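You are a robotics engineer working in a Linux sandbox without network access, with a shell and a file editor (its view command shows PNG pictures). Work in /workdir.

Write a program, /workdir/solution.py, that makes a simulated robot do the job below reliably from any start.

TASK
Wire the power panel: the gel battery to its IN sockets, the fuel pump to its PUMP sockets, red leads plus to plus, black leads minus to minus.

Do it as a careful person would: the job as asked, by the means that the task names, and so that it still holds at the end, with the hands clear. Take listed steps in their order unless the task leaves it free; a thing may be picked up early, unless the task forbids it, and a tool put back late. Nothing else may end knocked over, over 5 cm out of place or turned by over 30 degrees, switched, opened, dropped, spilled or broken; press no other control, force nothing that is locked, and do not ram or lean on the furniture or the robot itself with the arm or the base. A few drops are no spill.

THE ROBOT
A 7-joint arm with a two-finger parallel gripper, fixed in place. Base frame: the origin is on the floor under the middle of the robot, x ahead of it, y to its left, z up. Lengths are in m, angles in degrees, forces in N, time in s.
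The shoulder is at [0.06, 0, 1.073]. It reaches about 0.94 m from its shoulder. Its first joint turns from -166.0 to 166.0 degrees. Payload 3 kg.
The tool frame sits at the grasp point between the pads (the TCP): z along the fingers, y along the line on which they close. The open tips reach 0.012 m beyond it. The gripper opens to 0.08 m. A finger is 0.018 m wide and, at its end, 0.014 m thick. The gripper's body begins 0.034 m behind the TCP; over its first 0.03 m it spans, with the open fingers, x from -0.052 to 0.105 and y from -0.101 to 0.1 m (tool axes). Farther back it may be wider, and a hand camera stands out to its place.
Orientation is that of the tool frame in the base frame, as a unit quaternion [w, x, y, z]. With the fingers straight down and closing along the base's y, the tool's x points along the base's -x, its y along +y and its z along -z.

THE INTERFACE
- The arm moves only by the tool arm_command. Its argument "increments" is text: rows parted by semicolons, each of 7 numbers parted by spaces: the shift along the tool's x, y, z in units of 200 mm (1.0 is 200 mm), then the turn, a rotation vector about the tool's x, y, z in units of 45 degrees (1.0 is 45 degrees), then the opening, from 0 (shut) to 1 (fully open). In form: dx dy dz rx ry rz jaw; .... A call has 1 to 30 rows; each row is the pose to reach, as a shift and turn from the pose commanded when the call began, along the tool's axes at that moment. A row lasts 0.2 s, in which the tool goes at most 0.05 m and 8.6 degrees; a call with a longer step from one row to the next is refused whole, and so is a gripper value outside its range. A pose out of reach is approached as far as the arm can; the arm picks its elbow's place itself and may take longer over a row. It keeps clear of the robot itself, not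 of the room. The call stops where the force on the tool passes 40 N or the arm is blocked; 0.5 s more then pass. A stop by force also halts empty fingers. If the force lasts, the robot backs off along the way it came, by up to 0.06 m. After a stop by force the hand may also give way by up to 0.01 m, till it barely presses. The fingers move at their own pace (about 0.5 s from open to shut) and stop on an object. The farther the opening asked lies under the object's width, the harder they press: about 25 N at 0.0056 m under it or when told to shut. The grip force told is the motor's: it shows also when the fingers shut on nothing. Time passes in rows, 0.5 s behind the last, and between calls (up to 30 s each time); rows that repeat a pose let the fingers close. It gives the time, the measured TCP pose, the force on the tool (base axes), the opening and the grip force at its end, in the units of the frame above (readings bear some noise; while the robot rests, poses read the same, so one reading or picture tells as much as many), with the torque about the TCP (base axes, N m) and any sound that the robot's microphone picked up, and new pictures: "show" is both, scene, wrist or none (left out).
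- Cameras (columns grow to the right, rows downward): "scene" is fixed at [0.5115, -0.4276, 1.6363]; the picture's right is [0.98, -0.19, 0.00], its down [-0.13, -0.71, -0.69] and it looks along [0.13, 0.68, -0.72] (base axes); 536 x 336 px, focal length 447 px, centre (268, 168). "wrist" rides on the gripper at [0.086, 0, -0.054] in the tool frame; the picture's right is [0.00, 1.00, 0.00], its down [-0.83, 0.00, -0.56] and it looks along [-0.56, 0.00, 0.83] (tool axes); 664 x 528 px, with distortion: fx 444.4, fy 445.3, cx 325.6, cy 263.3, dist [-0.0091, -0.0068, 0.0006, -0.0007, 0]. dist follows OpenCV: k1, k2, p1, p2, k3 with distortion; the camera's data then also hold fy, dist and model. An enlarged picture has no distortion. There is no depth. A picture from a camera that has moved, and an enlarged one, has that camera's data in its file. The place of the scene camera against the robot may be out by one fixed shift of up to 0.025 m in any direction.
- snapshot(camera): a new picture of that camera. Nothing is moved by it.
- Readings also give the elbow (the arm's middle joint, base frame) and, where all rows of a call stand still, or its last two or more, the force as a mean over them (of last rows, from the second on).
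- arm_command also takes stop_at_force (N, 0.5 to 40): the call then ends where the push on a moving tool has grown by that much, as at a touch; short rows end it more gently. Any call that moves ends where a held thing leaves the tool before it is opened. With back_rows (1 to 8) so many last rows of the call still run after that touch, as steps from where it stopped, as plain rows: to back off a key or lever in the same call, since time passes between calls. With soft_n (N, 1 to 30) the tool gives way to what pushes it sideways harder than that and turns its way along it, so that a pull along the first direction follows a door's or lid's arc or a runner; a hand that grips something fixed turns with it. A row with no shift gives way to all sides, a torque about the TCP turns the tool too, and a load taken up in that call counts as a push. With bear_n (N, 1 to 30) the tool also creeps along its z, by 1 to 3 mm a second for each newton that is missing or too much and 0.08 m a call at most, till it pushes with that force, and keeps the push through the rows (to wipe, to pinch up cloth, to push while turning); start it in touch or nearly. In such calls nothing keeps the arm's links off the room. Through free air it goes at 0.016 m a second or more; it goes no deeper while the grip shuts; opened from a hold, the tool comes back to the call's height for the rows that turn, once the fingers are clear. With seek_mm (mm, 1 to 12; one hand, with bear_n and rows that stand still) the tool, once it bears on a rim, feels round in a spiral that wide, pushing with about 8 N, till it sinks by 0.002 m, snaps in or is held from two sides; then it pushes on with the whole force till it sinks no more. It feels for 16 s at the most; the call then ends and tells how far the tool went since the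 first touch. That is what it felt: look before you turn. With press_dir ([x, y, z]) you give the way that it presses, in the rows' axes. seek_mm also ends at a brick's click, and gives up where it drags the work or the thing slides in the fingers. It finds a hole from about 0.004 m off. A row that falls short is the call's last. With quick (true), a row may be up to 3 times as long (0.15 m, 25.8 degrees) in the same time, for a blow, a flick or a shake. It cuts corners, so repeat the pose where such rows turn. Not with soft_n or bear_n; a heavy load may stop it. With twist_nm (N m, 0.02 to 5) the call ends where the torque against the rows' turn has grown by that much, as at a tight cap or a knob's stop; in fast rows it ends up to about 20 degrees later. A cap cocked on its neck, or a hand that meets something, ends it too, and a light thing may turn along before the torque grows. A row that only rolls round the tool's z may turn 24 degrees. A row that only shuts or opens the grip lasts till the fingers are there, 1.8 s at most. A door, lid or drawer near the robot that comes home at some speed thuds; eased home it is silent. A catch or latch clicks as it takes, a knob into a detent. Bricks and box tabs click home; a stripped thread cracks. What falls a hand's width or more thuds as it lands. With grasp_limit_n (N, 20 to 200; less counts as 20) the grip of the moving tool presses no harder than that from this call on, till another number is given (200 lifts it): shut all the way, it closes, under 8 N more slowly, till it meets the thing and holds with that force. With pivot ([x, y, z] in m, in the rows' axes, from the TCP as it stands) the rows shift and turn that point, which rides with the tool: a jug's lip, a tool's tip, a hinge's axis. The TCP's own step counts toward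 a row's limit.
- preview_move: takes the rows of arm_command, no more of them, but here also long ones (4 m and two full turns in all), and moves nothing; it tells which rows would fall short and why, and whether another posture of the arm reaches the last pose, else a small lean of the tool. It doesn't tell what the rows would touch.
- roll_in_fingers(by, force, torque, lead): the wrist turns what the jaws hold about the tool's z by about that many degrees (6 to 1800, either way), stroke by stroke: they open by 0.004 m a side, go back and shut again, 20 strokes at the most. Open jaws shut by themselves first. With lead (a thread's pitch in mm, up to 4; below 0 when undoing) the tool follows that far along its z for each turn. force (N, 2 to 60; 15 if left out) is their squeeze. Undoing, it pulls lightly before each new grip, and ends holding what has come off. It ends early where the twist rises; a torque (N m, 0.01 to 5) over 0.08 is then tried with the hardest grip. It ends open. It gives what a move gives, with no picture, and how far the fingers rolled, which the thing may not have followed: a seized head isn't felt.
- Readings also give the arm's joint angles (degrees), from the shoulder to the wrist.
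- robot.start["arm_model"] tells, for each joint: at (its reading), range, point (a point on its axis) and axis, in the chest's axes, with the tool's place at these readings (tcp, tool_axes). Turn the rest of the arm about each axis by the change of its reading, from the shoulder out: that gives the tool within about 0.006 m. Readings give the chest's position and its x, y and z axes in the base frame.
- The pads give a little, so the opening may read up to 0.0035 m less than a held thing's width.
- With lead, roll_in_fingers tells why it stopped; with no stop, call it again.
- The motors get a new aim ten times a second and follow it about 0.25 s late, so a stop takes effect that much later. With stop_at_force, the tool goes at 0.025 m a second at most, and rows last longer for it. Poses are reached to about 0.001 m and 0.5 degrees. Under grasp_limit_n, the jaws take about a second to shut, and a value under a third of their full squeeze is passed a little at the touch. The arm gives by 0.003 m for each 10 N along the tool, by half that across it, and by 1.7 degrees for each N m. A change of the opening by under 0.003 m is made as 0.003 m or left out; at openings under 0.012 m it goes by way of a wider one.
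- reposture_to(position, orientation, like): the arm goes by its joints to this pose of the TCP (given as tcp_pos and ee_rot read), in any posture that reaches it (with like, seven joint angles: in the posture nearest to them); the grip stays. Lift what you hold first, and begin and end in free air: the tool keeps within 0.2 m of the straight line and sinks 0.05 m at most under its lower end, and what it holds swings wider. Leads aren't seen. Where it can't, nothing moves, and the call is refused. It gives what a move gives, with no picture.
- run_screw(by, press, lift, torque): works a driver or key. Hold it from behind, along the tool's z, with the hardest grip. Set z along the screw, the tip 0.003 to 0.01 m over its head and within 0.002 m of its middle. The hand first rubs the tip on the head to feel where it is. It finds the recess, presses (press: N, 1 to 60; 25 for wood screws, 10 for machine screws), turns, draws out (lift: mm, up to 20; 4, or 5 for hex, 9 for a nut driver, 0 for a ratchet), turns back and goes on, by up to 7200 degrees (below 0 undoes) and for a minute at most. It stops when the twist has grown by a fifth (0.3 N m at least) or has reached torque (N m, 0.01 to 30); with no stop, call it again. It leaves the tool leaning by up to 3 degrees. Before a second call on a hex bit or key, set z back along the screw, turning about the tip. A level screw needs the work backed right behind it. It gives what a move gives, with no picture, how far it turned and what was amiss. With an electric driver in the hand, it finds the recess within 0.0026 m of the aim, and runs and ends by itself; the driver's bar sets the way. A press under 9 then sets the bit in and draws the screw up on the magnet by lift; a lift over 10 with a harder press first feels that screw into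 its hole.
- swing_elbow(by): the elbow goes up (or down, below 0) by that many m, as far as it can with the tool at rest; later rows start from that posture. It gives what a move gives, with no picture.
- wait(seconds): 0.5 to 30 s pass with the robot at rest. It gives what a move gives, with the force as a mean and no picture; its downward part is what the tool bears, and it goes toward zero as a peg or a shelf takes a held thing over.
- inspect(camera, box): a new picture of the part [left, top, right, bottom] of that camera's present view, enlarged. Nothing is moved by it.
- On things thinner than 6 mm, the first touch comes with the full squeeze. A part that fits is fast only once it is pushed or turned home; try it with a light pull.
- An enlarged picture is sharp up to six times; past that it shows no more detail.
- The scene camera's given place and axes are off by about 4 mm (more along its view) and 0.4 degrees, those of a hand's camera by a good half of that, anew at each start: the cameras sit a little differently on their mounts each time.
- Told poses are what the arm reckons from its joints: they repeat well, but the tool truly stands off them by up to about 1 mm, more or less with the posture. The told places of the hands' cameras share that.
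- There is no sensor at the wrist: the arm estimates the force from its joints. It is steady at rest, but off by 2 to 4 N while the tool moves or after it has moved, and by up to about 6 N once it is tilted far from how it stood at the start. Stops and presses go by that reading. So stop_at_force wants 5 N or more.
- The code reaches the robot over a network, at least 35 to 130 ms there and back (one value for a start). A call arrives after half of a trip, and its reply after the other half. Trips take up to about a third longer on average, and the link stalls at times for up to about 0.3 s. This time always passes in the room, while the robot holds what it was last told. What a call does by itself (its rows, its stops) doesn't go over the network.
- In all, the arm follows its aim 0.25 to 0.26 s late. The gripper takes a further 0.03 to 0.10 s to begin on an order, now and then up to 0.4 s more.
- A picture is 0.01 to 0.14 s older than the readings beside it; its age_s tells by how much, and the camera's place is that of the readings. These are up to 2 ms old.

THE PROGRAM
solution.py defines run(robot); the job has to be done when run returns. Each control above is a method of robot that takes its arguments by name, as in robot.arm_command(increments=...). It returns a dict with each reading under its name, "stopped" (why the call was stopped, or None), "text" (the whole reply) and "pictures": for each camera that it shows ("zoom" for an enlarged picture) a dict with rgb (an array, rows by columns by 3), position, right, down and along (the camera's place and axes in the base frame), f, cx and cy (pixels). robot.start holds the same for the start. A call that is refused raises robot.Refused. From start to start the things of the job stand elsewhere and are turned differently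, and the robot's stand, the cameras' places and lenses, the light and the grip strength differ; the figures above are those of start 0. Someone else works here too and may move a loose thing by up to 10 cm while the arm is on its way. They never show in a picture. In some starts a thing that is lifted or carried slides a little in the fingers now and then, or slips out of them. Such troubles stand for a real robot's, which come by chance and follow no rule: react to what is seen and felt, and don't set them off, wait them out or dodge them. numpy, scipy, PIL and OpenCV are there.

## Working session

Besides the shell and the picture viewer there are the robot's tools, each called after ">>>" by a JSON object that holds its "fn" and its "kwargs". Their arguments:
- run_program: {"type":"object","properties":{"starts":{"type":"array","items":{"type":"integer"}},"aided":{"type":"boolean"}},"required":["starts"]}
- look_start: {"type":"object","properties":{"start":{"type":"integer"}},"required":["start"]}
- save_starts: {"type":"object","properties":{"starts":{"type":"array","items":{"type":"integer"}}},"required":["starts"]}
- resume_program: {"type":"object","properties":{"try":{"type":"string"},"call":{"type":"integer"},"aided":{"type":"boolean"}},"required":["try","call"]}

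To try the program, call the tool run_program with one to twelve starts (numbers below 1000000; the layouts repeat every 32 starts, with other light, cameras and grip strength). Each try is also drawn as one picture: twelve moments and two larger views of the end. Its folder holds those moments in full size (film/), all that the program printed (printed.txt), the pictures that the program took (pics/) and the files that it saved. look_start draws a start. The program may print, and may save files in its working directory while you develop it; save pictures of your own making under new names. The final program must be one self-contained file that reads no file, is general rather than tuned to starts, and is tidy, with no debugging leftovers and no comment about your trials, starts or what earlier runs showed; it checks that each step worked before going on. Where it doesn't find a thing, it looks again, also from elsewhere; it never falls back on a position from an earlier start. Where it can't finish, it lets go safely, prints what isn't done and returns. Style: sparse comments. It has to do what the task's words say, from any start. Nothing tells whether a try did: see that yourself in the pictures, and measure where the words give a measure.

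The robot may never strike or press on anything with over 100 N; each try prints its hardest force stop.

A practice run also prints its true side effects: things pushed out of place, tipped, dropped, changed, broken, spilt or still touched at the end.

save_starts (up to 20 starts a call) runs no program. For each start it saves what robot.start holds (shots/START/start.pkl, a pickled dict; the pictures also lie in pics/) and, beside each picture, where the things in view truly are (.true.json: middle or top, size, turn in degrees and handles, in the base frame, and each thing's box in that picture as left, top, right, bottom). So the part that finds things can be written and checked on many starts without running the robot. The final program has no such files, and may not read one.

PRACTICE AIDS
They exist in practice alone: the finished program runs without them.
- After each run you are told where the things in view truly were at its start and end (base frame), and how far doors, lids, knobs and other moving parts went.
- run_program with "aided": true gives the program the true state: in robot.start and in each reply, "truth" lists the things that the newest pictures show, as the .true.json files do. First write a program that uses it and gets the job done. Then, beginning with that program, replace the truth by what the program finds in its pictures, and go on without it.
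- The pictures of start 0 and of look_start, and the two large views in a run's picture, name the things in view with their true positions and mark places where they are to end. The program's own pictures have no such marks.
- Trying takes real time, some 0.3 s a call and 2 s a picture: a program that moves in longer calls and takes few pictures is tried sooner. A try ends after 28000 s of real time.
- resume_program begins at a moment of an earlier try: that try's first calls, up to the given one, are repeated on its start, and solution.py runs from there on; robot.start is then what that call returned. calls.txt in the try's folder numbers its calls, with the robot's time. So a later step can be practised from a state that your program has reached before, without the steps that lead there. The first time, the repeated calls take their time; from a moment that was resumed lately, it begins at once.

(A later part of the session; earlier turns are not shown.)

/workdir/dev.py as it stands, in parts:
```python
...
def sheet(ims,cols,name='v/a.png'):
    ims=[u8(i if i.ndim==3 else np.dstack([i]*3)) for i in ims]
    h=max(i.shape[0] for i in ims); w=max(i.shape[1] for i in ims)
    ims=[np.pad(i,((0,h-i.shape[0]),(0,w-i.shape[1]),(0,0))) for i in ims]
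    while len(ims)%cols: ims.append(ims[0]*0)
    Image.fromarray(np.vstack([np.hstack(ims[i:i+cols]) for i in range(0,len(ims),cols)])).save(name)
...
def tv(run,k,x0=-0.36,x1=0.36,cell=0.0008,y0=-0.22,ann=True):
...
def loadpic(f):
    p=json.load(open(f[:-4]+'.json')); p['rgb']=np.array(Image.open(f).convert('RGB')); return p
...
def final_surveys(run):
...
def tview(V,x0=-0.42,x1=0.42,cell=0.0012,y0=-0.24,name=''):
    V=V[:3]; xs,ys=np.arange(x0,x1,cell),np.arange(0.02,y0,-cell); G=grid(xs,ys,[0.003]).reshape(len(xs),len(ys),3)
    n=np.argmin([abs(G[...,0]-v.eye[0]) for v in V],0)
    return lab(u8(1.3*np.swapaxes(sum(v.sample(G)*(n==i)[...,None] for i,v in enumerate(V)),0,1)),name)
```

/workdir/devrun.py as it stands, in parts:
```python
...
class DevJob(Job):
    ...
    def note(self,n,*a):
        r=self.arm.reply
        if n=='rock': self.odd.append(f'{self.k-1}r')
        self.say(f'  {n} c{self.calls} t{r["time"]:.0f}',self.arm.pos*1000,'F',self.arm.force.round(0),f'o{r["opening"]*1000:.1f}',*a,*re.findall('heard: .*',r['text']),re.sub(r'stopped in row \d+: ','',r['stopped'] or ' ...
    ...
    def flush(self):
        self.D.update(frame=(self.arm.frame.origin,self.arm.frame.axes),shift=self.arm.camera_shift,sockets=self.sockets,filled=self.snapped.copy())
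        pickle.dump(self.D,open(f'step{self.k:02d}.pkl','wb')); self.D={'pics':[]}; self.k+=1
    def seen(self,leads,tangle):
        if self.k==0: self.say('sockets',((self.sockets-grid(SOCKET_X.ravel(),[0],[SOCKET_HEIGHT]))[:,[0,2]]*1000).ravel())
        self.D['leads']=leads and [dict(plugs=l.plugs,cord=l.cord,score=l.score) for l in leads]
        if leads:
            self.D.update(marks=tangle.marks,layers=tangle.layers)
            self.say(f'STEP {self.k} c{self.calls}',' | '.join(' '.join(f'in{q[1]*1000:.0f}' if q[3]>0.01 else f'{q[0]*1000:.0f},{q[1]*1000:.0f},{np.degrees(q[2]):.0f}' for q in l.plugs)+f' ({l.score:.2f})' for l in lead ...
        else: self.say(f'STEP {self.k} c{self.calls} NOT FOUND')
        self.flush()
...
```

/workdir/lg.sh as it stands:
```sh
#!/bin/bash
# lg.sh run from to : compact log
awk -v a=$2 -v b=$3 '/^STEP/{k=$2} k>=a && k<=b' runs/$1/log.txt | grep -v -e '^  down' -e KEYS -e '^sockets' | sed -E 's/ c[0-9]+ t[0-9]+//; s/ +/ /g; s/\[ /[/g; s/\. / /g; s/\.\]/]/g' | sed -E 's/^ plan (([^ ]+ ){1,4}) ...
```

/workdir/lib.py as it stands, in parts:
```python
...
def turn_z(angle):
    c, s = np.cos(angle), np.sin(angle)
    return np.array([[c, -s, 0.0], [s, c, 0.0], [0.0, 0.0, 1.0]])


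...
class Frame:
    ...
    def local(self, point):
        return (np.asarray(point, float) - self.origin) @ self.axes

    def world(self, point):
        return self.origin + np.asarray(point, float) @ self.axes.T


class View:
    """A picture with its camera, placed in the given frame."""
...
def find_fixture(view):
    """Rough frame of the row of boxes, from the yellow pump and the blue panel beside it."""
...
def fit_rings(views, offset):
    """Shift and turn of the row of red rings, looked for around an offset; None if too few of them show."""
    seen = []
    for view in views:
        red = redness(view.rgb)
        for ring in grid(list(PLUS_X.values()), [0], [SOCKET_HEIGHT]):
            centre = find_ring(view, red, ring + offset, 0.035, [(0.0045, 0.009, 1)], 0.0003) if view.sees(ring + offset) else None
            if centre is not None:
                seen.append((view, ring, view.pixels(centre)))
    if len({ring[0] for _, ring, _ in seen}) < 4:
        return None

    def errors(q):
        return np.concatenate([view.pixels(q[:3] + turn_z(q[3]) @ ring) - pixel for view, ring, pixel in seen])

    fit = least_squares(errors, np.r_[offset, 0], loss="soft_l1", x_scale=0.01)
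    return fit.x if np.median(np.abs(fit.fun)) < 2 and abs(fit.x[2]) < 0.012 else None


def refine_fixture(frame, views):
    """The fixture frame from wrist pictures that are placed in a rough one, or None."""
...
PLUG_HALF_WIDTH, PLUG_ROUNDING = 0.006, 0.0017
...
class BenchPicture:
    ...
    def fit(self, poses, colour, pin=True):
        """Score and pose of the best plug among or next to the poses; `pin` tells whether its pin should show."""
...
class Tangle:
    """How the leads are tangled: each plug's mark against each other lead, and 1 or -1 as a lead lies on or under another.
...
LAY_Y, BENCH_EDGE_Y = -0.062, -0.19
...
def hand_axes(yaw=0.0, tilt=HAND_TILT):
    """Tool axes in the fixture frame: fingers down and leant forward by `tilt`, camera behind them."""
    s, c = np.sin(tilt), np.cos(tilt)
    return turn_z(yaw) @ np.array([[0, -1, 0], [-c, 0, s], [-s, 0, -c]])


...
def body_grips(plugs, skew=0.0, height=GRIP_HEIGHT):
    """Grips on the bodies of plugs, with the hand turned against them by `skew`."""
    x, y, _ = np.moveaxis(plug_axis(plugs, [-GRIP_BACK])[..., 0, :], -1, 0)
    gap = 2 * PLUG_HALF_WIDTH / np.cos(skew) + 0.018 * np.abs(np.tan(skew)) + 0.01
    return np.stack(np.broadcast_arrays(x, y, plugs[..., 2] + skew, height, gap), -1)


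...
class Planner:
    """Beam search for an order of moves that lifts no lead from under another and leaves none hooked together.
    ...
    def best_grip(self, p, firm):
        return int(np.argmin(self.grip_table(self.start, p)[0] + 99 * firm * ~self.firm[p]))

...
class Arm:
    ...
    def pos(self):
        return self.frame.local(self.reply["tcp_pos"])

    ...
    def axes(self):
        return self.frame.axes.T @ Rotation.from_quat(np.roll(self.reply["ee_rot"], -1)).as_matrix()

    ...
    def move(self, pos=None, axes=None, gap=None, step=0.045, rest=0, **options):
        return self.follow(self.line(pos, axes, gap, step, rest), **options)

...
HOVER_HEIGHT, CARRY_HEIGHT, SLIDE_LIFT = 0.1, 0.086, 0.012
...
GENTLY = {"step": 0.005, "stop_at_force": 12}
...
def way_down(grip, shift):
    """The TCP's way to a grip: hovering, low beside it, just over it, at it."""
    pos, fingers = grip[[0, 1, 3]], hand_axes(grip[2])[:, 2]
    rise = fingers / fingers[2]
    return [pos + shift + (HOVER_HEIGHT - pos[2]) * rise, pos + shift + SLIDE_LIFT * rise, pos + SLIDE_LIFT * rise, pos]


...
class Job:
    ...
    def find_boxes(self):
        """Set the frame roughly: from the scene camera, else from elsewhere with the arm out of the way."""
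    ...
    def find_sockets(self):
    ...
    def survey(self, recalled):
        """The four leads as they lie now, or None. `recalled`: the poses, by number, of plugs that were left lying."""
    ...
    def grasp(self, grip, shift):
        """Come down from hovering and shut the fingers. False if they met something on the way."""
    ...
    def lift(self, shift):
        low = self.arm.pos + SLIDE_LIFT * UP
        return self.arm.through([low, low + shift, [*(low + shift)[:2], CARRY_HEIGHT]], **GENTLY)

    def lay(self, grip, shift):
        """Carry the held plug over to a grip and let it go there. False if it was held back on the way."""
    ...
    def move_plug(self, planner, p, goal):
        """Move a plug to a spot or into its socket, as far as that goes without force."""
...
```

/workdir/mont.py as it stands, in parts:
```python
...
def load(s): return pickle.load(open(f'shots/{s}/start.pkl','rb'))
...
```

View /workdir/v/a.png

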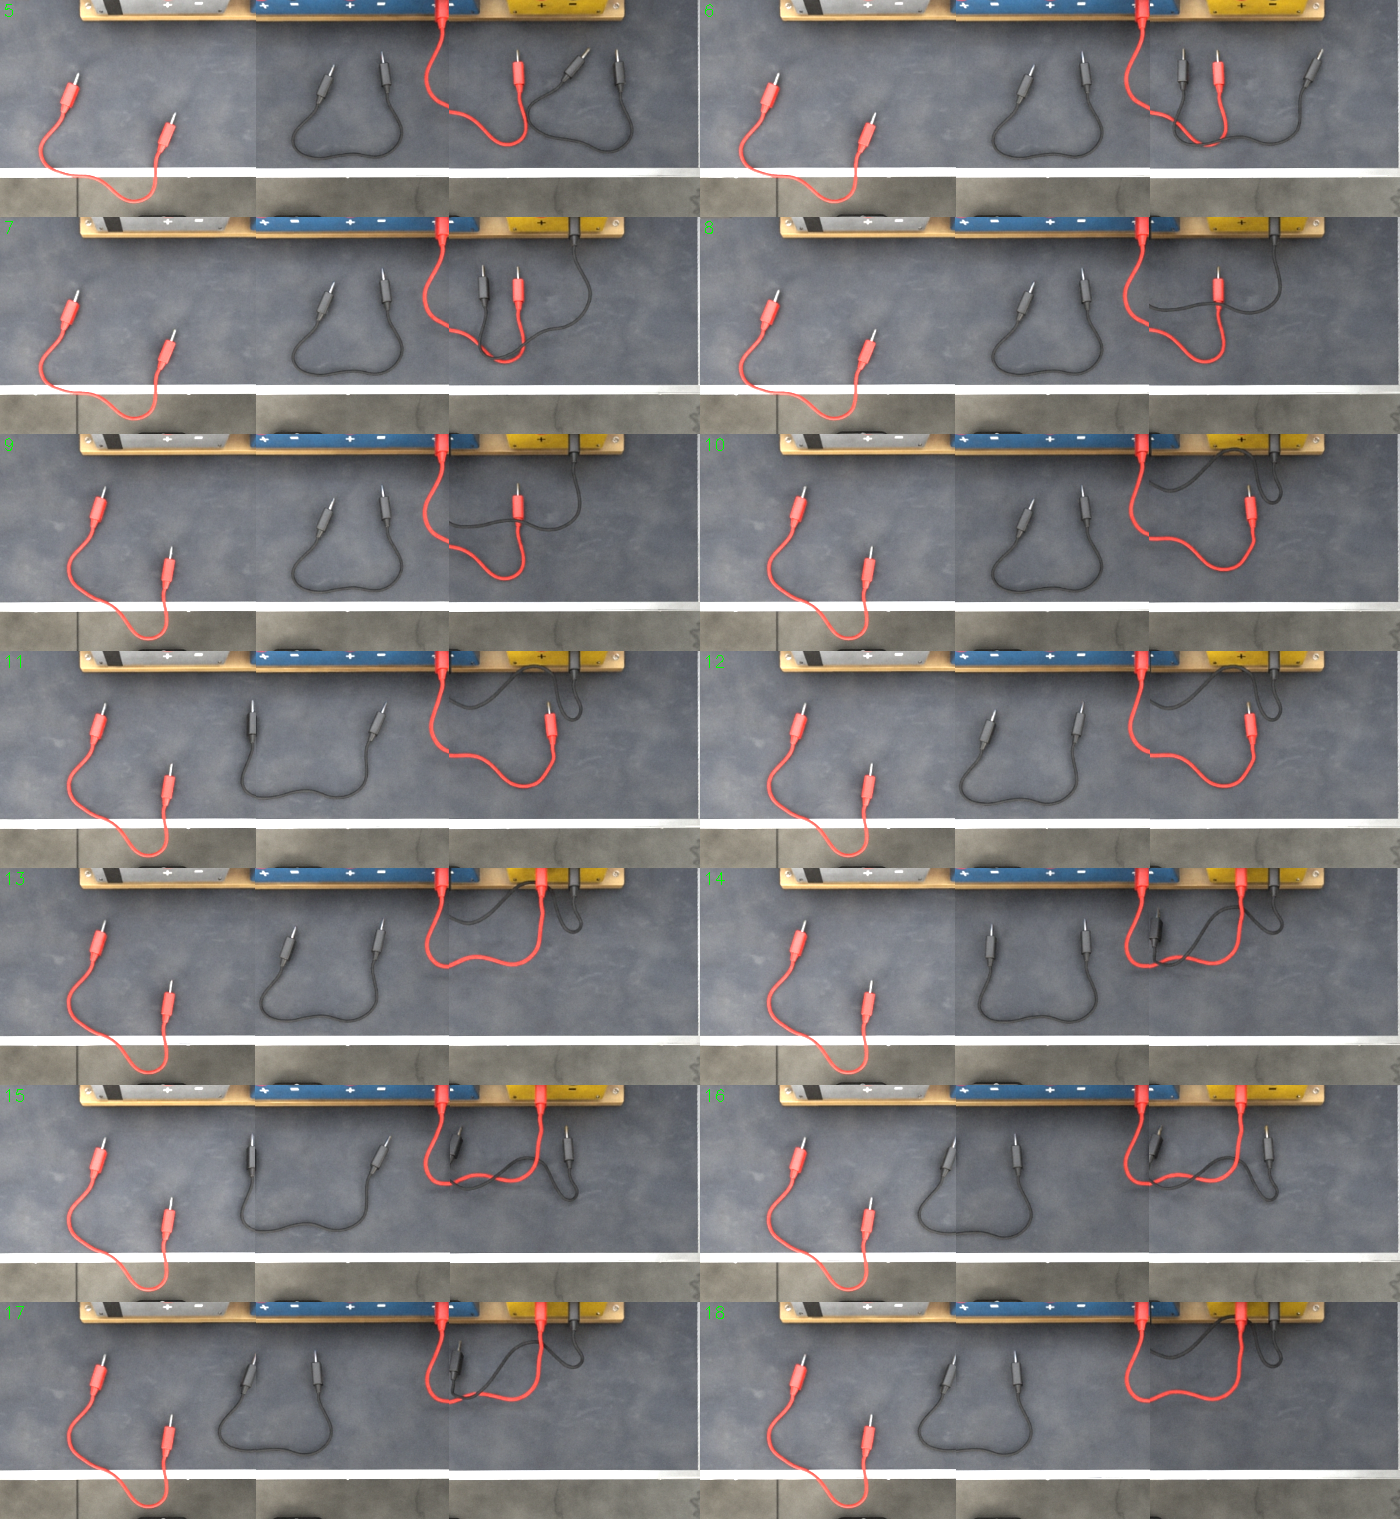

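```bash
cd /workdir && python3 - <<'E'
from dev import *
fr,S=final_surveys('014_start1027'); print([len(s) for s in S])
sheet([tview(s,-0.36,0.36,0.0015,name=i) for i,s in enumerate(S)][:27],3)
E
```

```text
[3, 3, 3, 3, 3, 3, 3, 3, 3, 3, 3, 3, 3, 3, 3, 3, 3, 3, 3, 3, 3, 3, 3, 3, 3, 3, 3, 3, 3, 3, 3, 3, 3, 3, 3, 3, 3, 3, 10]
```

View /workdir/v/a.png

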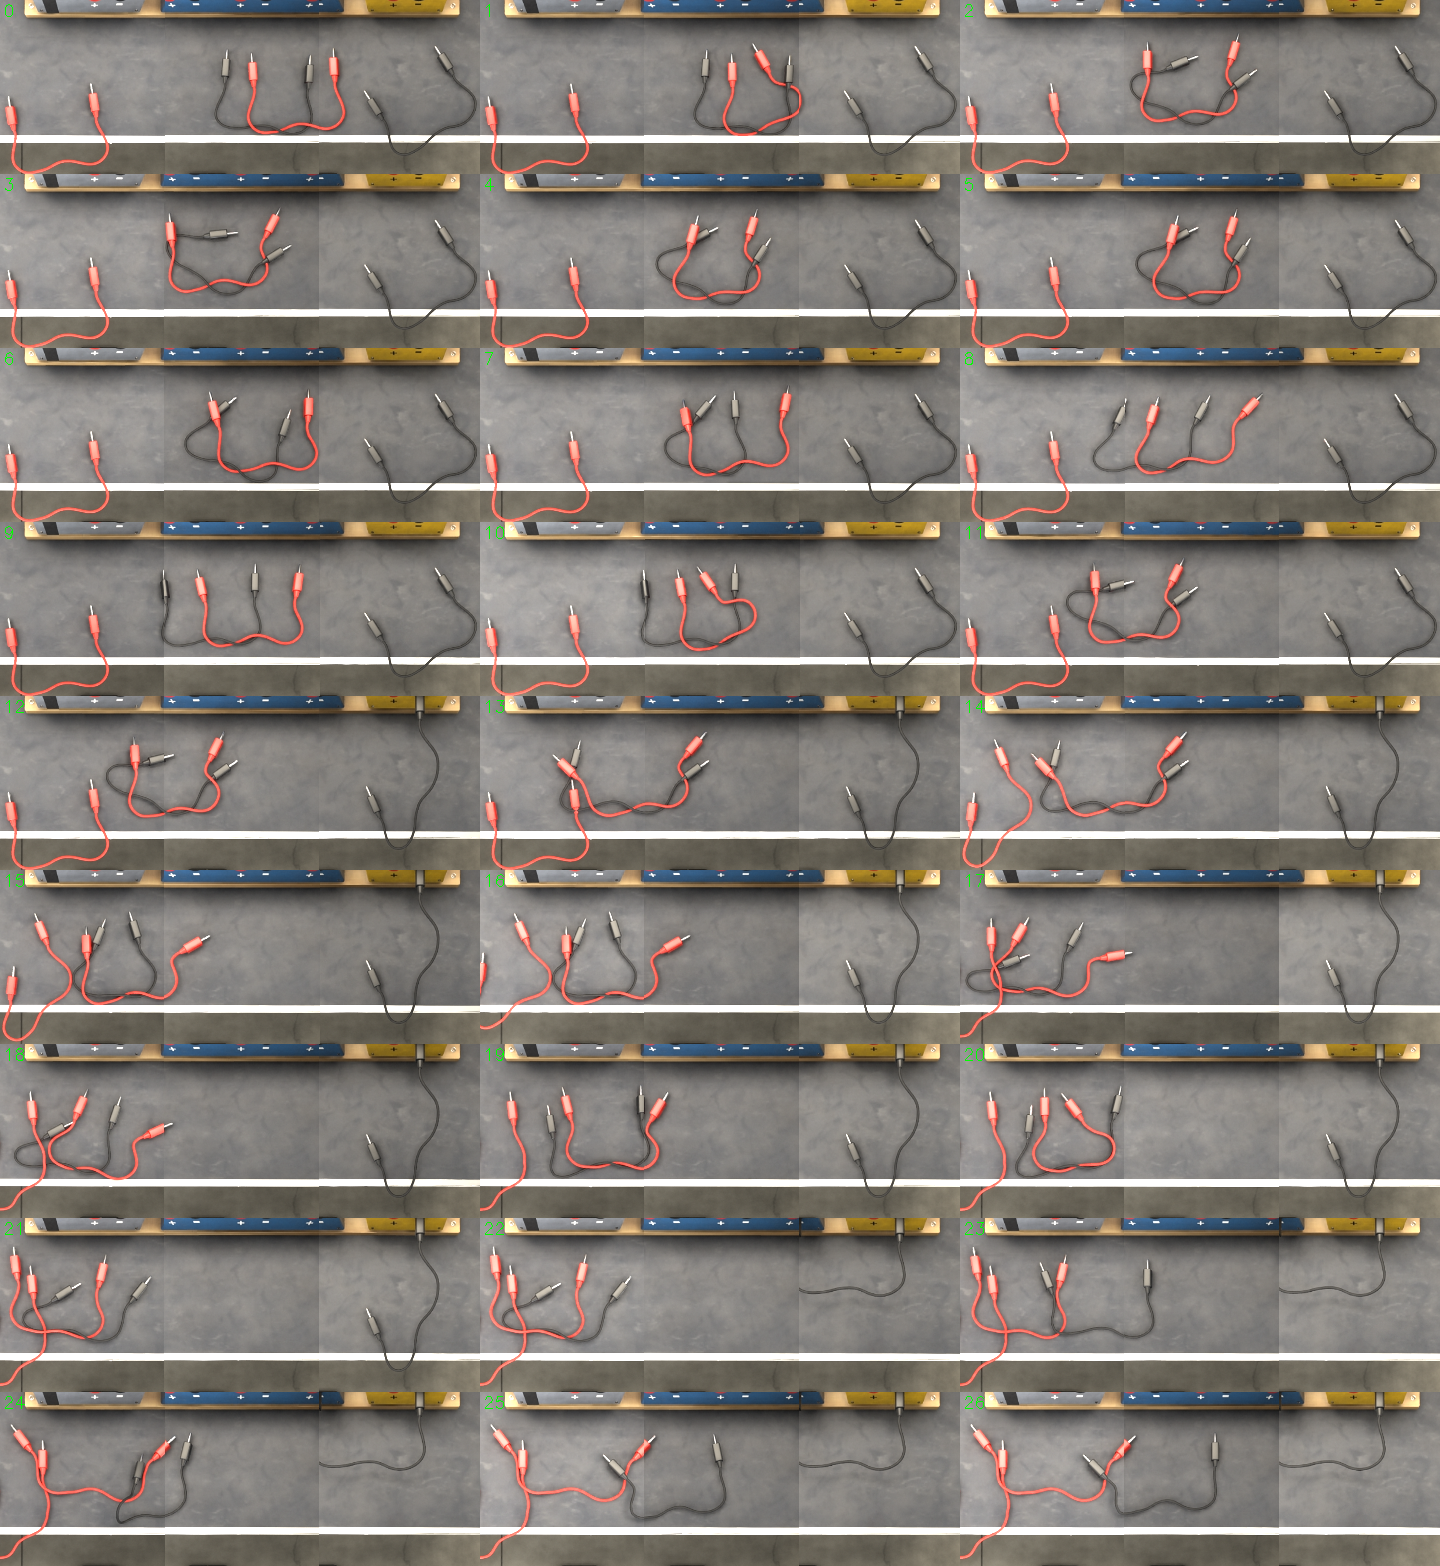

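```bash
cd /workdir && cp solution.py final_014.py && python3 - <<'E'
p='src/d_ring.py'; s=open(p).read()
s=s.replace('''    return fit.x if np.median(np.abs(fit.fun)) < 2 and abs(fit.x[2]) < 0.012 else None
''','''    matched = {ring[0] for (_, ring, _), miss in zip(seen, fit.fun.reshape(-1, 2)) if np.hypot(*miss) < 4}
    return fit.x if len(matched) >= 4 and abs(fit.x[2]) < 0.012 else None
''')
open(p,'w').write(s)
E
./mk.sh; python3 - <<'E'
from dev import *
rng=np.random.default_rng(0)
for run in sorted(glob.glob('runs/014*'))+sorted(glob.glob('runs/013*'))[:6]:
    run=run[5:]; fs=sorted(glob.glob(f'runs/{run}/pics/*_wrist.png'))[1:3]; W=[loadpic(f) for f in fs]
    fr,s=find_fixture(View(loadpic(f'runs/{run}/pics/000_scene.png'))); f1=refine_fixture(fr,[View(w,fr) for w in W]); out=[]
    for k in range(4):
        f0=Frame(f1.world([*rng.uniform(-0.1,0.1,2),0]),f1.axes@turn_z(rng.uniform(-0.06,0.06))); f=refine_fixture(f0,[View(w,f0) for w in W]); out.append(f and round(1000*np.linalg.norm(f.origin-f1.origin),1))
    print(run,round(s,2),(fr.local(f1.origin)*1000).round(),*out)
E
cat > exp1.py <<'E'
def run(robot):
    job=DevJob(robot); arm=job.arm
    job.find_boxes(); job.find_sockets()
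    def look():
        leads=job.survey({}); t=Tangle(leads); job.seen(leads,t); return Planner(leads,t,[[]]*8)
    for p in (5,4):
        P=look(); job.move_plug(P,p,P.places[p,-1])
    P=look(); print('calls',job.calls)
    pickle.dump(dict(frame=(arm.frame.origin,arm.frame.axes),shift=arm.camera_shift,sockets=job.sockets,snapped=job.snapped),open('/workdir/state.pkl','wb'))
    job.flush()
E
cat lib.py devrun.py exp1.py > solution.py
```

```text
014_start1024 0.88 [ 18. -30.   0.] 0.0 0.0 0.0 0.0
014_start1025 0.88 [ -1. -24.   0.] 0.0 0.0 0.0 0.0
014_start1026 0.87 [  0. -24.   1.] 0.0 0.0 0.0 0.0
014_start1027 0.9 [-4. -1. -4.] 0.0 0.0 0.0 0.0
014_start1028 0.9 [-5. -7. -4.] 0.0 0.0 0.0 0.0
014_start1029 0.86 [  9. -45.  -2.] 0.0 0.0 0.0 0.0
014_start1030 0.87 [-9. -7.  3.] 0.0 0.0 0.0 0.0
014_start1040 0.89 [ 4. -6. -5.] 0.0 0.0 0.0 0.0
014_start1043 0.88 [-11. -12.   0.] 0.0 0.0 0.0 0.0
014_start1044 0.87 [ -5. -10.  -4.] 0.0 0.0 0.0 0.0
014_start1047 0.87 [ 11. -14.   0.] 0.1 0.0 0.0 0.0
014_start1049 0.8 [11. -1.  2.] 0.0 0.0 0.0 0.0
013_start10 0.74 [  7. -12.   4.] 0.0 0.0 0.0 0.0
013_start11 0.89 [  9. -17.   5.] 0.0 0.0 0.0 0.0
013_start12 0.9 [ -3. -10.   5.] 0.0 0.0 0.0 0.0
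013_start13 0.89 [ 14. -12.   0.] 0.0 0.0 0.0 0.0
013_start14 0.86 [-17. -16.  -5.] 0.0 0.0 0.0 0.0
013_start15 0.89 [  7. -18.   0.] 0.0 0.0 0.0 0.0
```

>>> {"fn": "run_program", "kwargs": {"starts": [3], "aided": true}}

```text
start 3: the program ran to its end; ended at 85 s after 60 calls; force stops 0; side effects: none; picture: runs/015_start3/film.png
truly, at the start (base frame, m): red lead middle [0.221, 0.359, 0.819]; red plug middle [0.216, 0.458, 0.826], turned -36.0 degrees; red plug middle [0.316, 0.385, 0.826], turned -36.0 degrees; black lead middle [0.477, 0.183, 0.823]; black plug middle [0.494, 0.279, 0.826], turned -49.0 degrees; black plug middle [0.575, 0.186, 0.826], turned -48.0 degrees; red lead middle [0.512, 0.149, 0.824]; red plug middle [0.518, 0.248, 0.826], turned -41.0 degrees; red plug middle [0.61, 0.165, 0.826], turned -42.0 degrees; black lead middle [0.651, -0.006, 0.822]; black plug middle [0.607, 0.083, 0.826], turned -12.0 degrees; black plug middle [0.728, 0.056, 0.826], turned -12.0 degrees
truly, at the end (base frame, m): red lead middle [0.221, 0.359, 0.819]; red plug middle [0.216, 0.458, 0.826], turned -36.0 degrees; red plug middle [0.316, 0.385, 0.826], turned -36.0 degrees; black lead middle [0.558, 0.175, 0.84]; black plug middle [0.496, 0.273, 0.826], turned 5.0 degrees; black plug middle [0.602, 0.215, 0.829], turned 15.0 degrees; red lead middle [0.62, 0.143, 0.857]; red plug middle [0.624, 0.245, 0.868], turned -45.0 degrees; red plug middle [0.72, 0.15, 0.868], turned -45.0 degrees; black lead middle [0.651, -0.006, 0.822]; black plug middle [0.607, 0.083, 0.826], turned -12.0 degrees; black plug middle [0.728, 0.056, 0.826], turned -12.0 degrees; nitro engine middle [0.558, 0.647, 0.865], turned -65.0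 degrees
truly, parts that move: bench scale tare button slides from 0 (shut) to 2 (open) mm: -0 at the start, -0 to -0 on the way, -0 at the end
calls 60
```

```bash
cd /workdir && ./lg.sh 015_start3 0 3; ls state.pkl runs/015_start3; python3 - <<'E'
from dev import *
sheet([tv('015_start3',k,-0.12,0.36,0.0007) for k in range(3)]+[np.array(Image.open(sorted(glob.glob('runs/015_start3/film/*.png'))[-2]).convert('RGB'))],2)
print(sorted(glob.glob('runs/015_start3/film/*.png')))
E
```

```text
STEP 0 c18 -344,-143,9 -222,-124,9 (1.00) | -22,-73,-5 102,-82,-3 (0.93) | 18,-78,4 142,-71,3 (0.98) | 198,-132,33 303,-65,32 (0.98) T000300
 hover [144.6 -117 100 ] F [1 0 3] o22.1 0 [0 0] 0.79 [0 -1.4 -0.7] 
 shut [142.7 -86.5 17.2] F [1 -2 3] o11.5 
 held [230.3 -49.9 57.5] F [2 1 3] o11.3 [0 35.5 -11.2] 0.5 
 ready [229.2 -41.4 59.4] F [1 -1 -0] o11.3 
 press [229.7 -18.7 59.4] F [2 -2 0] o11.3 heard: snap it sank and bears again, or 
STEP 1 c39 -344,-144,9 -221,-124,9 (1.00) | -16,-77,48 105,-60,56 (0.93) | 30,-79,59 in-5 (0.99) | 198,-132,33 302,-65,32 (0.98) T000301 3/2
 hover [60.6 -111.4 101 ] F [3 -1 3] o31.0 10 [0 0] 0.77 [-0.4 -0.1 -0.7] 
 shut [41.3 -85.4 16.8] F [1 -0 4] o11.3 
 held [95 -49.8 58.2] F [0 1 3] o11.3 [0.2 35.5 -10.8] 0.0 
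 ready [94.1 -41.4 58.3] F [1 -1 1] o11.3 
 press [94.9 -19.3 58.5] F [0 -3 4] o11.3 heard: snap it sank and bears again, or 
STEP 2 c60 -344,-143,9 -222,-124,9 (1.00) | -15,-76,50 100,-41,67 (0.91) | in-5 in-5 (0.98) | 198,-131,36 302,-65,32 (0.98) T000101 2/1 3/2
state.pkl

runs/015_start3:
calls.txt
film
film.png
log.txt
pics
printed.txt
solution.py
step00.pkl
step01.pkl
step02.pkl
step03.pkl
['runs/015_start3/film/00_0s.png', 'runs/015_start3/film/01_7s.png', 'runs/015_start3/film/02_14s.png', 'runs/015_start3/film/03_30s.png', 'runs/015_start3/film/04_36s.png', 'runs/015_start3/film/05_43s.png', 'runs/015_start3/film/06_50s.png', 'runs/015_start3/film/07_57s.png', 'runs/015_start3/film/08_65s.png', 'runs/015_start3/film/09_76s.png', 'runs/015_start3/film/10_83s.png', 'runs/015_start3/film/11_85s.png']
```

View /workdir/v/a.png

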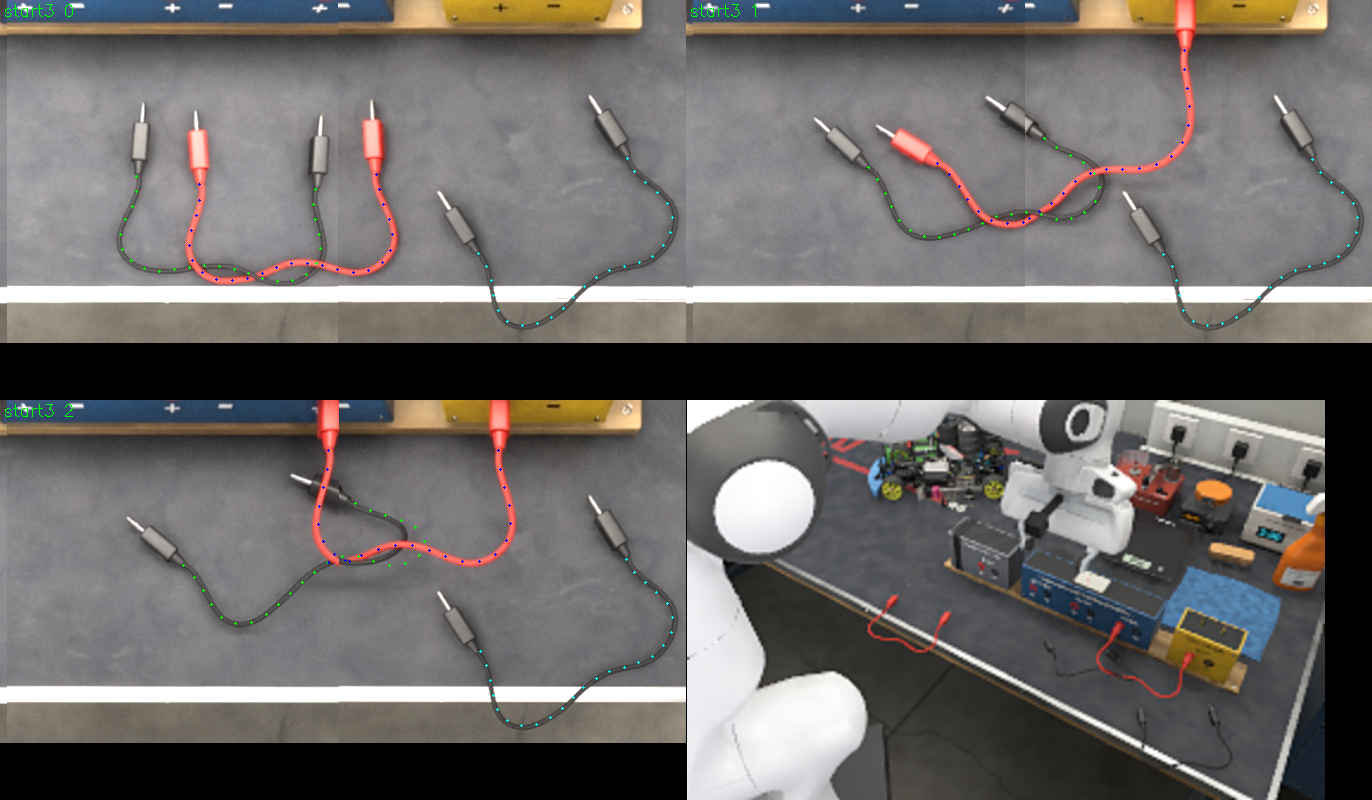

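```bash
cd /workdir && cat > exp2.py <<'E'
def resumed(robot):
    job=DevJob(robot); arm=job.arm; S=pickle.load(open('/workdir/state.pkl','rb'))
    arm.frame=Frame(*S['frame']); arm.camera_shift=S['shift']; job.sockets=S['sockets']; job.snapped=S['snapped']; return job,arm
def run(robot):
    job,arm=resumed(robot)
    def look():
        leads=job.survey({}); t=leads and Tangle(leads); job.seen(leads,t); return leads and Planner(leads,t,[[]]*8)
    P=look(); p=2; grip=P.grips[p,P.best_grip(p,True)]; shift=np.zeros(3)
    arm.move(way_down(grip,shift)[0],hand_axes(grip[2]),grip[4]); job.grasp(grip,shift); job.lift(shift)
    ims=[]
    for x in np.arange(-0.04,-0.29,-0.03):
        arm.move([x,-0.1,0.06],hand_axes(0.8),**GENTLY); job.note('pull')
        ims.append(robot.inspect(camera='scene',box=[120,90,440,290])['pictures']['zoom']['rgb'])
    there=body_grips(np.array([-0.2,LAY_Y,0,PLUG_HALF_WIDTH])); arm.move([*arm.pos[:2],CARRY_HEIGHT]); job.lay(there,shift); look()
    pickle.dump(ims,open('ims.pkl','wb'))
E
cat lib.py devrun.py exp2.py > solution.py
```

```text
(no output)
```

>>> {"fn": "resume_program", "kwargs": {"try": "015_start3", "call": 60, "aided": true}}

```text
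start 3: the program ran to its end; ended at 138 s after 40 calls; force stops 0; side effects: none; picture: runs/016_start3/film.png
truly, at the start (base frame, m): red lead middle [0.221, 0.359, 0.819]; red plug middle [0.216, 0.458, 0.826], turned -36.0 degrees; red plug middle [0.316, 0.385, 0.826], turned -36.0 degrees; black lead middle [0.477, 0.183, 0.823]; black plug middle [0.494, 0.279, 0.826], turned -49.0 degrees; black plug middle [0.575, 0.186, 0.826], turned -48.0 degrees; red lead middle [0.512, 0.149, 0.824]; red plug middle [0.518, 0.248, 0.826], turned -41.0 degrees; red plug middle [0.61, 0.165, 0.826], turned -42.0 degrees; black lead middle [0.651, -0.006, 0.822]; black plug middle [0.607, 0.083, 0.826], turned -12.0 degrees; black plug middle [0.728, 0.056, 0.826], turned -12.0 degrees
truly, at the end (base frame, m): red lead middle [0.221, 0.359, 0.819]; red plug middle [0.216, 0.458, 0.826], turned -36.0 degrees; red plug middle [0.316, 0.385, 0.826], turned -36.0 degrees; black lead middle [0.369, 0.289, 0.823]; black plug middle [0.376, 0.413, 0.826], turned -50.0 degrees; black plug middle [0.484, 0.243, 0.826], turned -79.0 degrees; red lead middle [0.606, 0.169, 0.858]; red plug middle [0.624, 0.245, 0.868], turned -45.0 degrees; red plug middle [0.72, 0.15, 0.868], turned -46.0 degrees; black lead middle [0.651, -0.006, 0.822]; black plug middle [0.607, 0.083, 0.826], turned -12.0 degrees; black plug middle [0.728, 0.056, 0.826], turned -12.0 degrees; shop rag middle [0.869, 0.28, 0.823], its own corners [[0.726, 0.275, 0.823], [0.869, 0.139, 0.823], [1.006, 0.282, 0.824], [0.864, 0.418, 0.823]], 100% lying open; bench scale tare button middle [0.788, 0.406, 0.839], slid to -0.0 (shut 0.0, open 0.002)
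truly, parts that move: bench scale tare button slides from 0 (shut) to 2 (open) mm: -0 at the start, -0 to -0 on the way, -0 at the end
```

```bash
cd /workdir && ./lg.sh 016_start3 0 3; python3 - <<'E'
from dev import *
ims=pickle.load(open('runs/016_start3/ims.pkl','rb'))
sheet([cv2.resize(i,(480,300)) for i in ims[1:]]+[cv2.resize(tv('016_start3',1,-0.36,0.3,0.0014),(480,180))],3)
E
```

```text
STEP 0 c6 -344,-143,9 -222,-124,9 (1.00) | -16,-78,50 100,-41,67 (0.91) | in-5 in-5 (0.98) | 198,-132,33 302,-65,32 (0.98) T000101 2/1 3/2
 shut [-4.6 -87.2 16.6] F [1 0 2] o11.3 
 pull [-40.4 -99.7 60 ] F [2 0 2] o11.3 
 pull [-70.1 -100.3 59.8] F [2 2 1] o11.3 
 pull [-100 -99.9 59.5] F [2 1 2] o11.3 
 pull [-130.2 -100.1 60.5] F [4 1 2] o11.3 
 pull [-159.3 -100 60.2] F [2 2 1] o11.3 
 pull [-190.2 -99.6 60 ] F [2 0 1] o11.3 
 pull [-220.4 -100.3 60 ] F [3 -0 2] o11.3 
 pull [-249.9 -100.2 59.9] F [3 1 3] o11.3 
 pull [-279.9 -100.1 60.1] F [2 1 1] o11.3 
 laid [-200.1 -77.1 17.9] F [-0 0 1] o11.3 
STEP 1 c40 -344,-143,9 -222,-124,9 (1.00) | -199,-63,-5 -3,-106,-34 (0.99) | in-5 in-5 (0.90) | 198,-132,32 302,-65,32 (0.98) T000001 3/2
```

View /workdir/v/a.png

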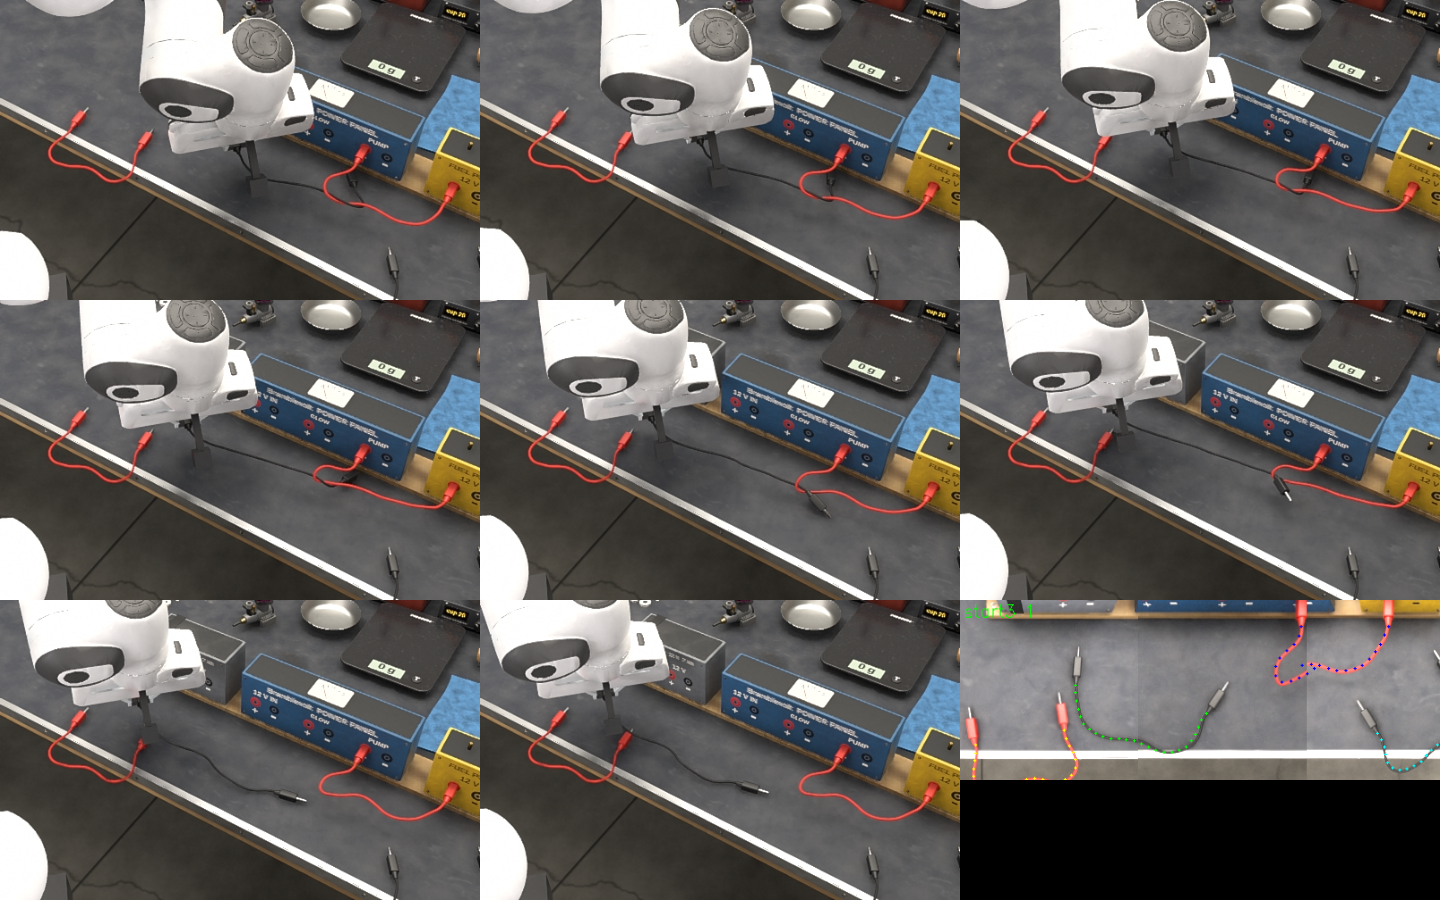

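```bash
cd /workdir && grep -v -e 'snapshot$' -e 'arm_command$' -e 'inspect$' runs/014_start1027/calls.txt | head; python3 - <<'E'
from dev import *
fr,S=final_surveys('014_start1027')
sheet([tview(s,-0.46,0.2,0.0014,name=i) for i,s in enumerate(S)][27:],3)
E
```

```text
(no output)
```

View /workdir/v/a.png

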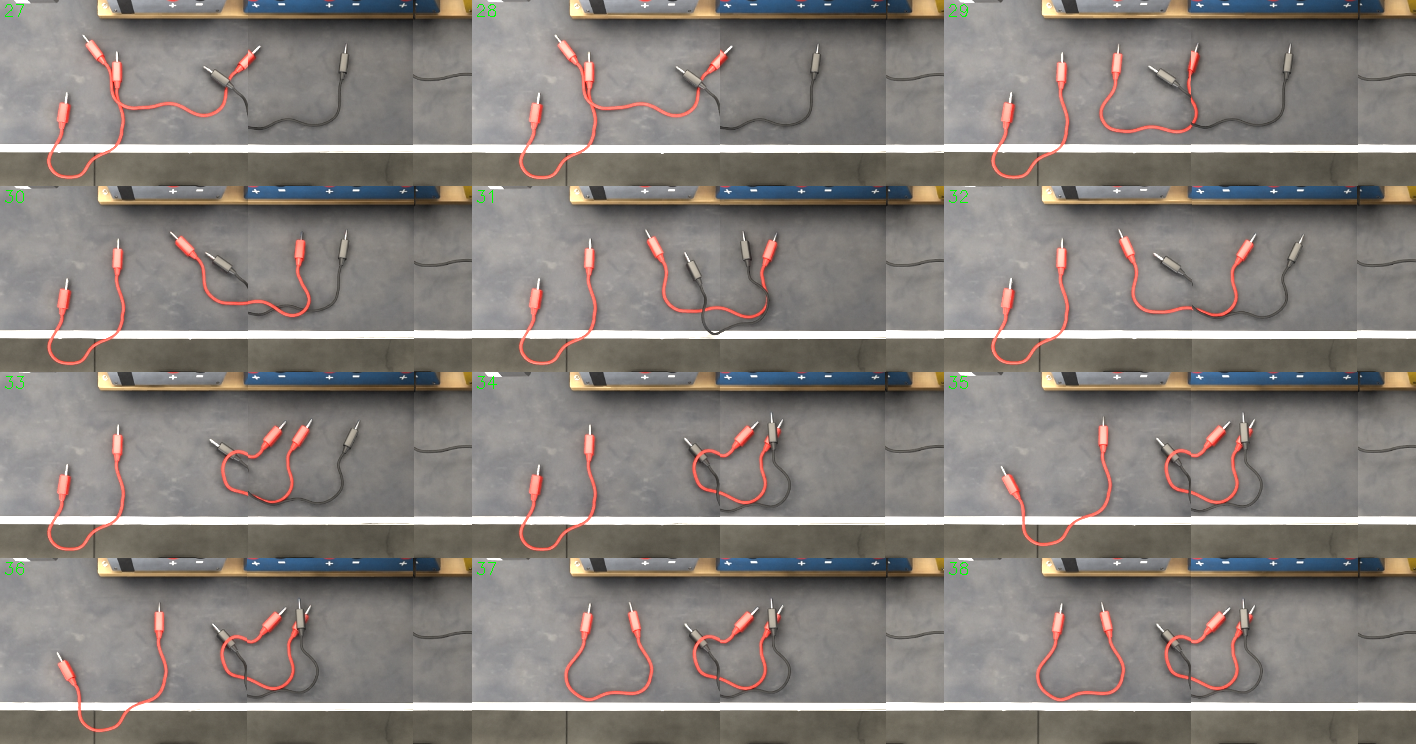

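```bash
cd /workdir && python3 - <<'E'
L=[l.split() for l in open('runs/014_start1027/calls.txt')]
s=''.join(l[3][0] for l in L); import re
t=[float(l[1]) for l in L]
prev=0
for k,m in enumerate(re.finditer('asasas(?!as(?:a{2}|$))',s[12:])):
    a,b=m.start()+12,m.end()+12
    if k>22: print(k,prev+1,' '.join(f'{s[i]}{t[i]-t[i-1]:.1f}' for i in range(prev,a)))
    prev=b
E
```

```text
23 371 a1.2 a1.8 a1.0 a3.7 a3.8 a3.8 a1.0 a1.5 a2.2 s0.0
24 387 a1.3 a1.7 a1.4 a3.8 a3.8 a3.8 a0.9 a1.6 a2.1 s0.1
25 403 a1.4 a1.8 a0.9 a3.8 a4.2 a3.8 a0.9 a1.6 a2.2 s0.1
26 419 a1.2 a1.8 a1.0 a3.7 a1.6 a3.8 a1.0 a1.5 a2.0 s0.1
27 435 a1.2 a1.8 a0.9 a1.0 a1.7 a2.4 s0.1
28 448 a1.2 a1.8 a1.1 a0.8 a1.6 a2.3 s0.1
29 461 a1.3 a1.7 a1.0 a3.8 a5.0 a3.7 a1.0 a1.6 a1.9 s0.1
30 477 a1.4 a1.8 a0.9 a3.8 a3.6 a3.8 a1.0 a1.5 a2.2 s0.0
31 493 a1.3 a1.7 a1.0 a3.8 a4.6 a3.9 a1.0 a1.5 a2.0 s0.1
32 509 a1.2 a1.8 a1.0 a3.7 a4.2 a3.8 a1.0 a1.5 a3.0 s0.0
33 525 a1.2 a1.8 a1.0 a3.7 a5.6 a3.8 a1.0 a1.5 a2.0 s0.1
34 541 a1.2 a1.8 a1.0 a3.7 a3.4 a3.9 a0.9 a1.6 a2.0 s0.0
35 557 a1.2 a1.8 a1.0 a3.7 a3.0 a3.8 a0.9 a1.6
36 571 
37 577 a2.2 s0.0 a6.6 s0.0 a1.4 a1.8 a1.0 a3.7 a4.2 a3.8 a1.0 a1.5
38 595 
39 601 
40 607 
```

```bash
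cd /workdir && cat > solution.py <<'E'
def run(robot):
    print(robot.start['text'][:700])
    robot.snapshot(camera='wrist'); robot.snapshot(camera='scene')
E
```

```text
(no output)
```

>>> {"fn": "resume_program", "kwargs": {"try": "014_start1027", "call": 437}}

```text
start 1027: the program ran to its end; ended at 840 s after 2 calls; force stops 1, the hardest at 40 N; side effects: pp black plug1a is still touched; pp red lead2 is still touched; picture: runs/017_start1027/film.png
truly, at the start (base frame, m): red lead middle [0.221, 0.359, 0.819]; red plug middle [0.216, 0.458, 0.826], turned -36.0 degrees; red plug middle [0.316, 0.385, 0.826], turned -36.0 degrees; black lead middle [0.477, 0.183, 0.823]; black plug middle [0.494, 0.28, 0.826], turned -49.0 degrees; black plug middle [0.575, 0.186, 0.826], turned -48.0 degrees; red lead middle [0.512, 0.149, 0.824]; red plug middle [0.517, 0.248, 0.826], turned -41.0 degrees; red plug middle [0.61, 0.165, 0.826], turned -42.0 degrees; black lead middle [0.651, -0.005, 0.822]; black plug middle [0.607, 0.083, 0.826], turned -12.0 degrees; black plug middle [0.728, 0.056, 0.826], turned -12.0 degrees
truly, at the end (base frame, m): red lead middle [0.193, 0.426, 0.82]; red plug middle [0.208, 0.486, 0.826], turned -54.0 degrees; red plug middle [0.3, 0.475, 0.826], turned -45.0 degrees; black lead middle [0.418, 0.261, 0.829]; black plug middle [0.386, 0.371, 0.829], turned -10.0 degrees; black plug middle [0.533, 0.259, 0.826], turned -52.0 degrees; red lead middle [0.32, 0.393, 0.825]; red plug middle [0.294, 0.519, 0.826], turned -7.0 degrees; red plug middle [0.437, 0.355, 0.832], turned -90.0 degrees; black lead middle [0.643, 0.12, 0.861]; black plug middle [0.648, 0.222, 0.868], turned -45.0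 degrees; black plug middle [0.744, 0.126, 0.868], turned -45.0 degrees; nitro engine middle [0.557, 0.647, 0.865], turned -65.0 degrees; clutch shoe middle [0.404, 0.752, 0.822], turned -6.0 degrees; bench scale tare button middle [0.788, 0.406, 0.839], slid to -0.0 (shut 0.0, open 0.002); clutch shoe middle [0.386, 0.772, 0.822], turned -9.0 degrees
truly, parts that move: bench scale tare button slides from 0 (shut) to 2 (open) mm: -0 at the start, -0 to -0 on the way, -0 at the end
time: 839.3
tcp_pos: [0.3853, 0.3571, 0.8378]
ee_rot: [-0.131, 0.695, -0.695, -0.129]
contact_force: [-0.1, -2.3, 4.7]
mean force: [-0.34, -2.43, 4.54]
moment: [0.07, -0.32, 0.0]
opening: 0.0156
grip_force: 36.4
joint angles: [140.4, -58.1, -109.6, 140.9, -84.4, 32.7, 4.7]
elbow: [0.3281, -0.1199, 1.2169]
joints allow a turn about the tool's z of: [140.0, -210.0]
chest position: [-0.0001, 0.0001, 1.073]
chest axes: [[1.0, 0.0, 0.0], [0.0, 1.0, 0.0], [0.0, 0.0, 1.0]]
stops so far: 1, the hardest at 40 N
```

>>> {"fn": "resume_program", "kwargs": {"try": "014_start1027", "call": 436}}

```text
start 1027: the program ran to its end; ended at 839 s after 2 calls; force stops 1, the hardest at 40 N; side effects: pp black plug1a is still touched; pp red lead2 is still touched; picture: runs/018_start1027/film.png
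truly, at the start (base frame, m): red lead middle [0.221, 0.359, 0.819]; red plug middle [0.216, 0.458, 0.826], turned -36.0 degrees; red plug middle [0.316, 0.385, 0.826], turned -36.0 degrees; black lead middle [0.477, 0.183, 0.823]; black plug middle [0.494, 0.28, 0.826], turned -49.0 degrees; black plug middle [0.575, 0.186, 0.826], turned -48.0 degrees; red lead middle [0.512, 0.149, 0.824]; red plug middle [0.517, 0.248, 0.826], turned -41.0 degrees; red plug middle [0.61, 0.165, 0.826], turned -42.0 degrees; black lead middle [0.651, -0.005, 0.822]; black plug middle [0.607, 0.083, 0.826], turned -12.0 degrees; black plug middle [0.728, 0.056, 0.826], turned -12.0 degrees
truly, at the end (base frame, m): red lead middle [0.193, 0.426, 0.82]; red plug middle [0.208, 0.486, 0.826], turned -54.0 degrees; red plug middle [0.3, 0.475, 0.826], turned -45.0 degrees; black lead middle [0.426, 0.257, 0.829]; black plug middle [0.384, 0.371, 0.829], turned 2.0 degrees; black plug middle [0.533, 0.258, 0.826], turned -45.0 degrees; red lead middle [0.321, 0.393, 0.825]; red plug middle [0.294, 0.519, 0.826], turned -7.0 degrees; red plug middle [0.44, 0.354, 0.832], turned -92.0 degrees; black lead middle [0.643, 0.12, 0.861]; black plug middle [0.648, 0.222, 0.868], turned -45.0 degrees; black plug middle [0.744, 0.126, 0.868], turned -45.0 degrees; nitro engine middle [0.557, 0.647, 0.865], turned -65.0 degrees; clutch shoe middle [0.404, 0.752, 0.822], turned -6.0 degrees; bench scale tare button middle [0.788, 0.406, 0.839], slid to -0.0 (shut 0.0, open 0.002); clutch shoe middle [0.386, 0.772, 0.822], turned -9.0 degrees
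truly, parts that move: bench scale tare button slides from 0 (shut) to 2 (open) mm: -0 at the start, -0 to -0 on the way, -0 at the end
time: 838.4
tcp_pos: [0.385, 0.357, 0.8378]
ee_rot: [-0.13, 0.696, -0.695, -0.129]
contact_force: [-0.8, -2.4, 3.8]
moment: [0.08, -0.39, -0.05]
opening: 0.0221
grip_force: 0.4
joint angles: [140.4, -58.1, -109.6, 140.9, -84.2, 32.8, 4.7]
elbow: [0.3282, -0.12, 1.2161]
joints allow a turn about the tool's z of: [140.0, -210.0]
chest position: [-0.0001, 0.0001, 1.073]
chest axes: [[1.0, 0.0, 0.0], [0.0, 1.0, 0.0], [0.0, 0.0, 1.0]]
stops so far: 1, the hardest at 40 N
```

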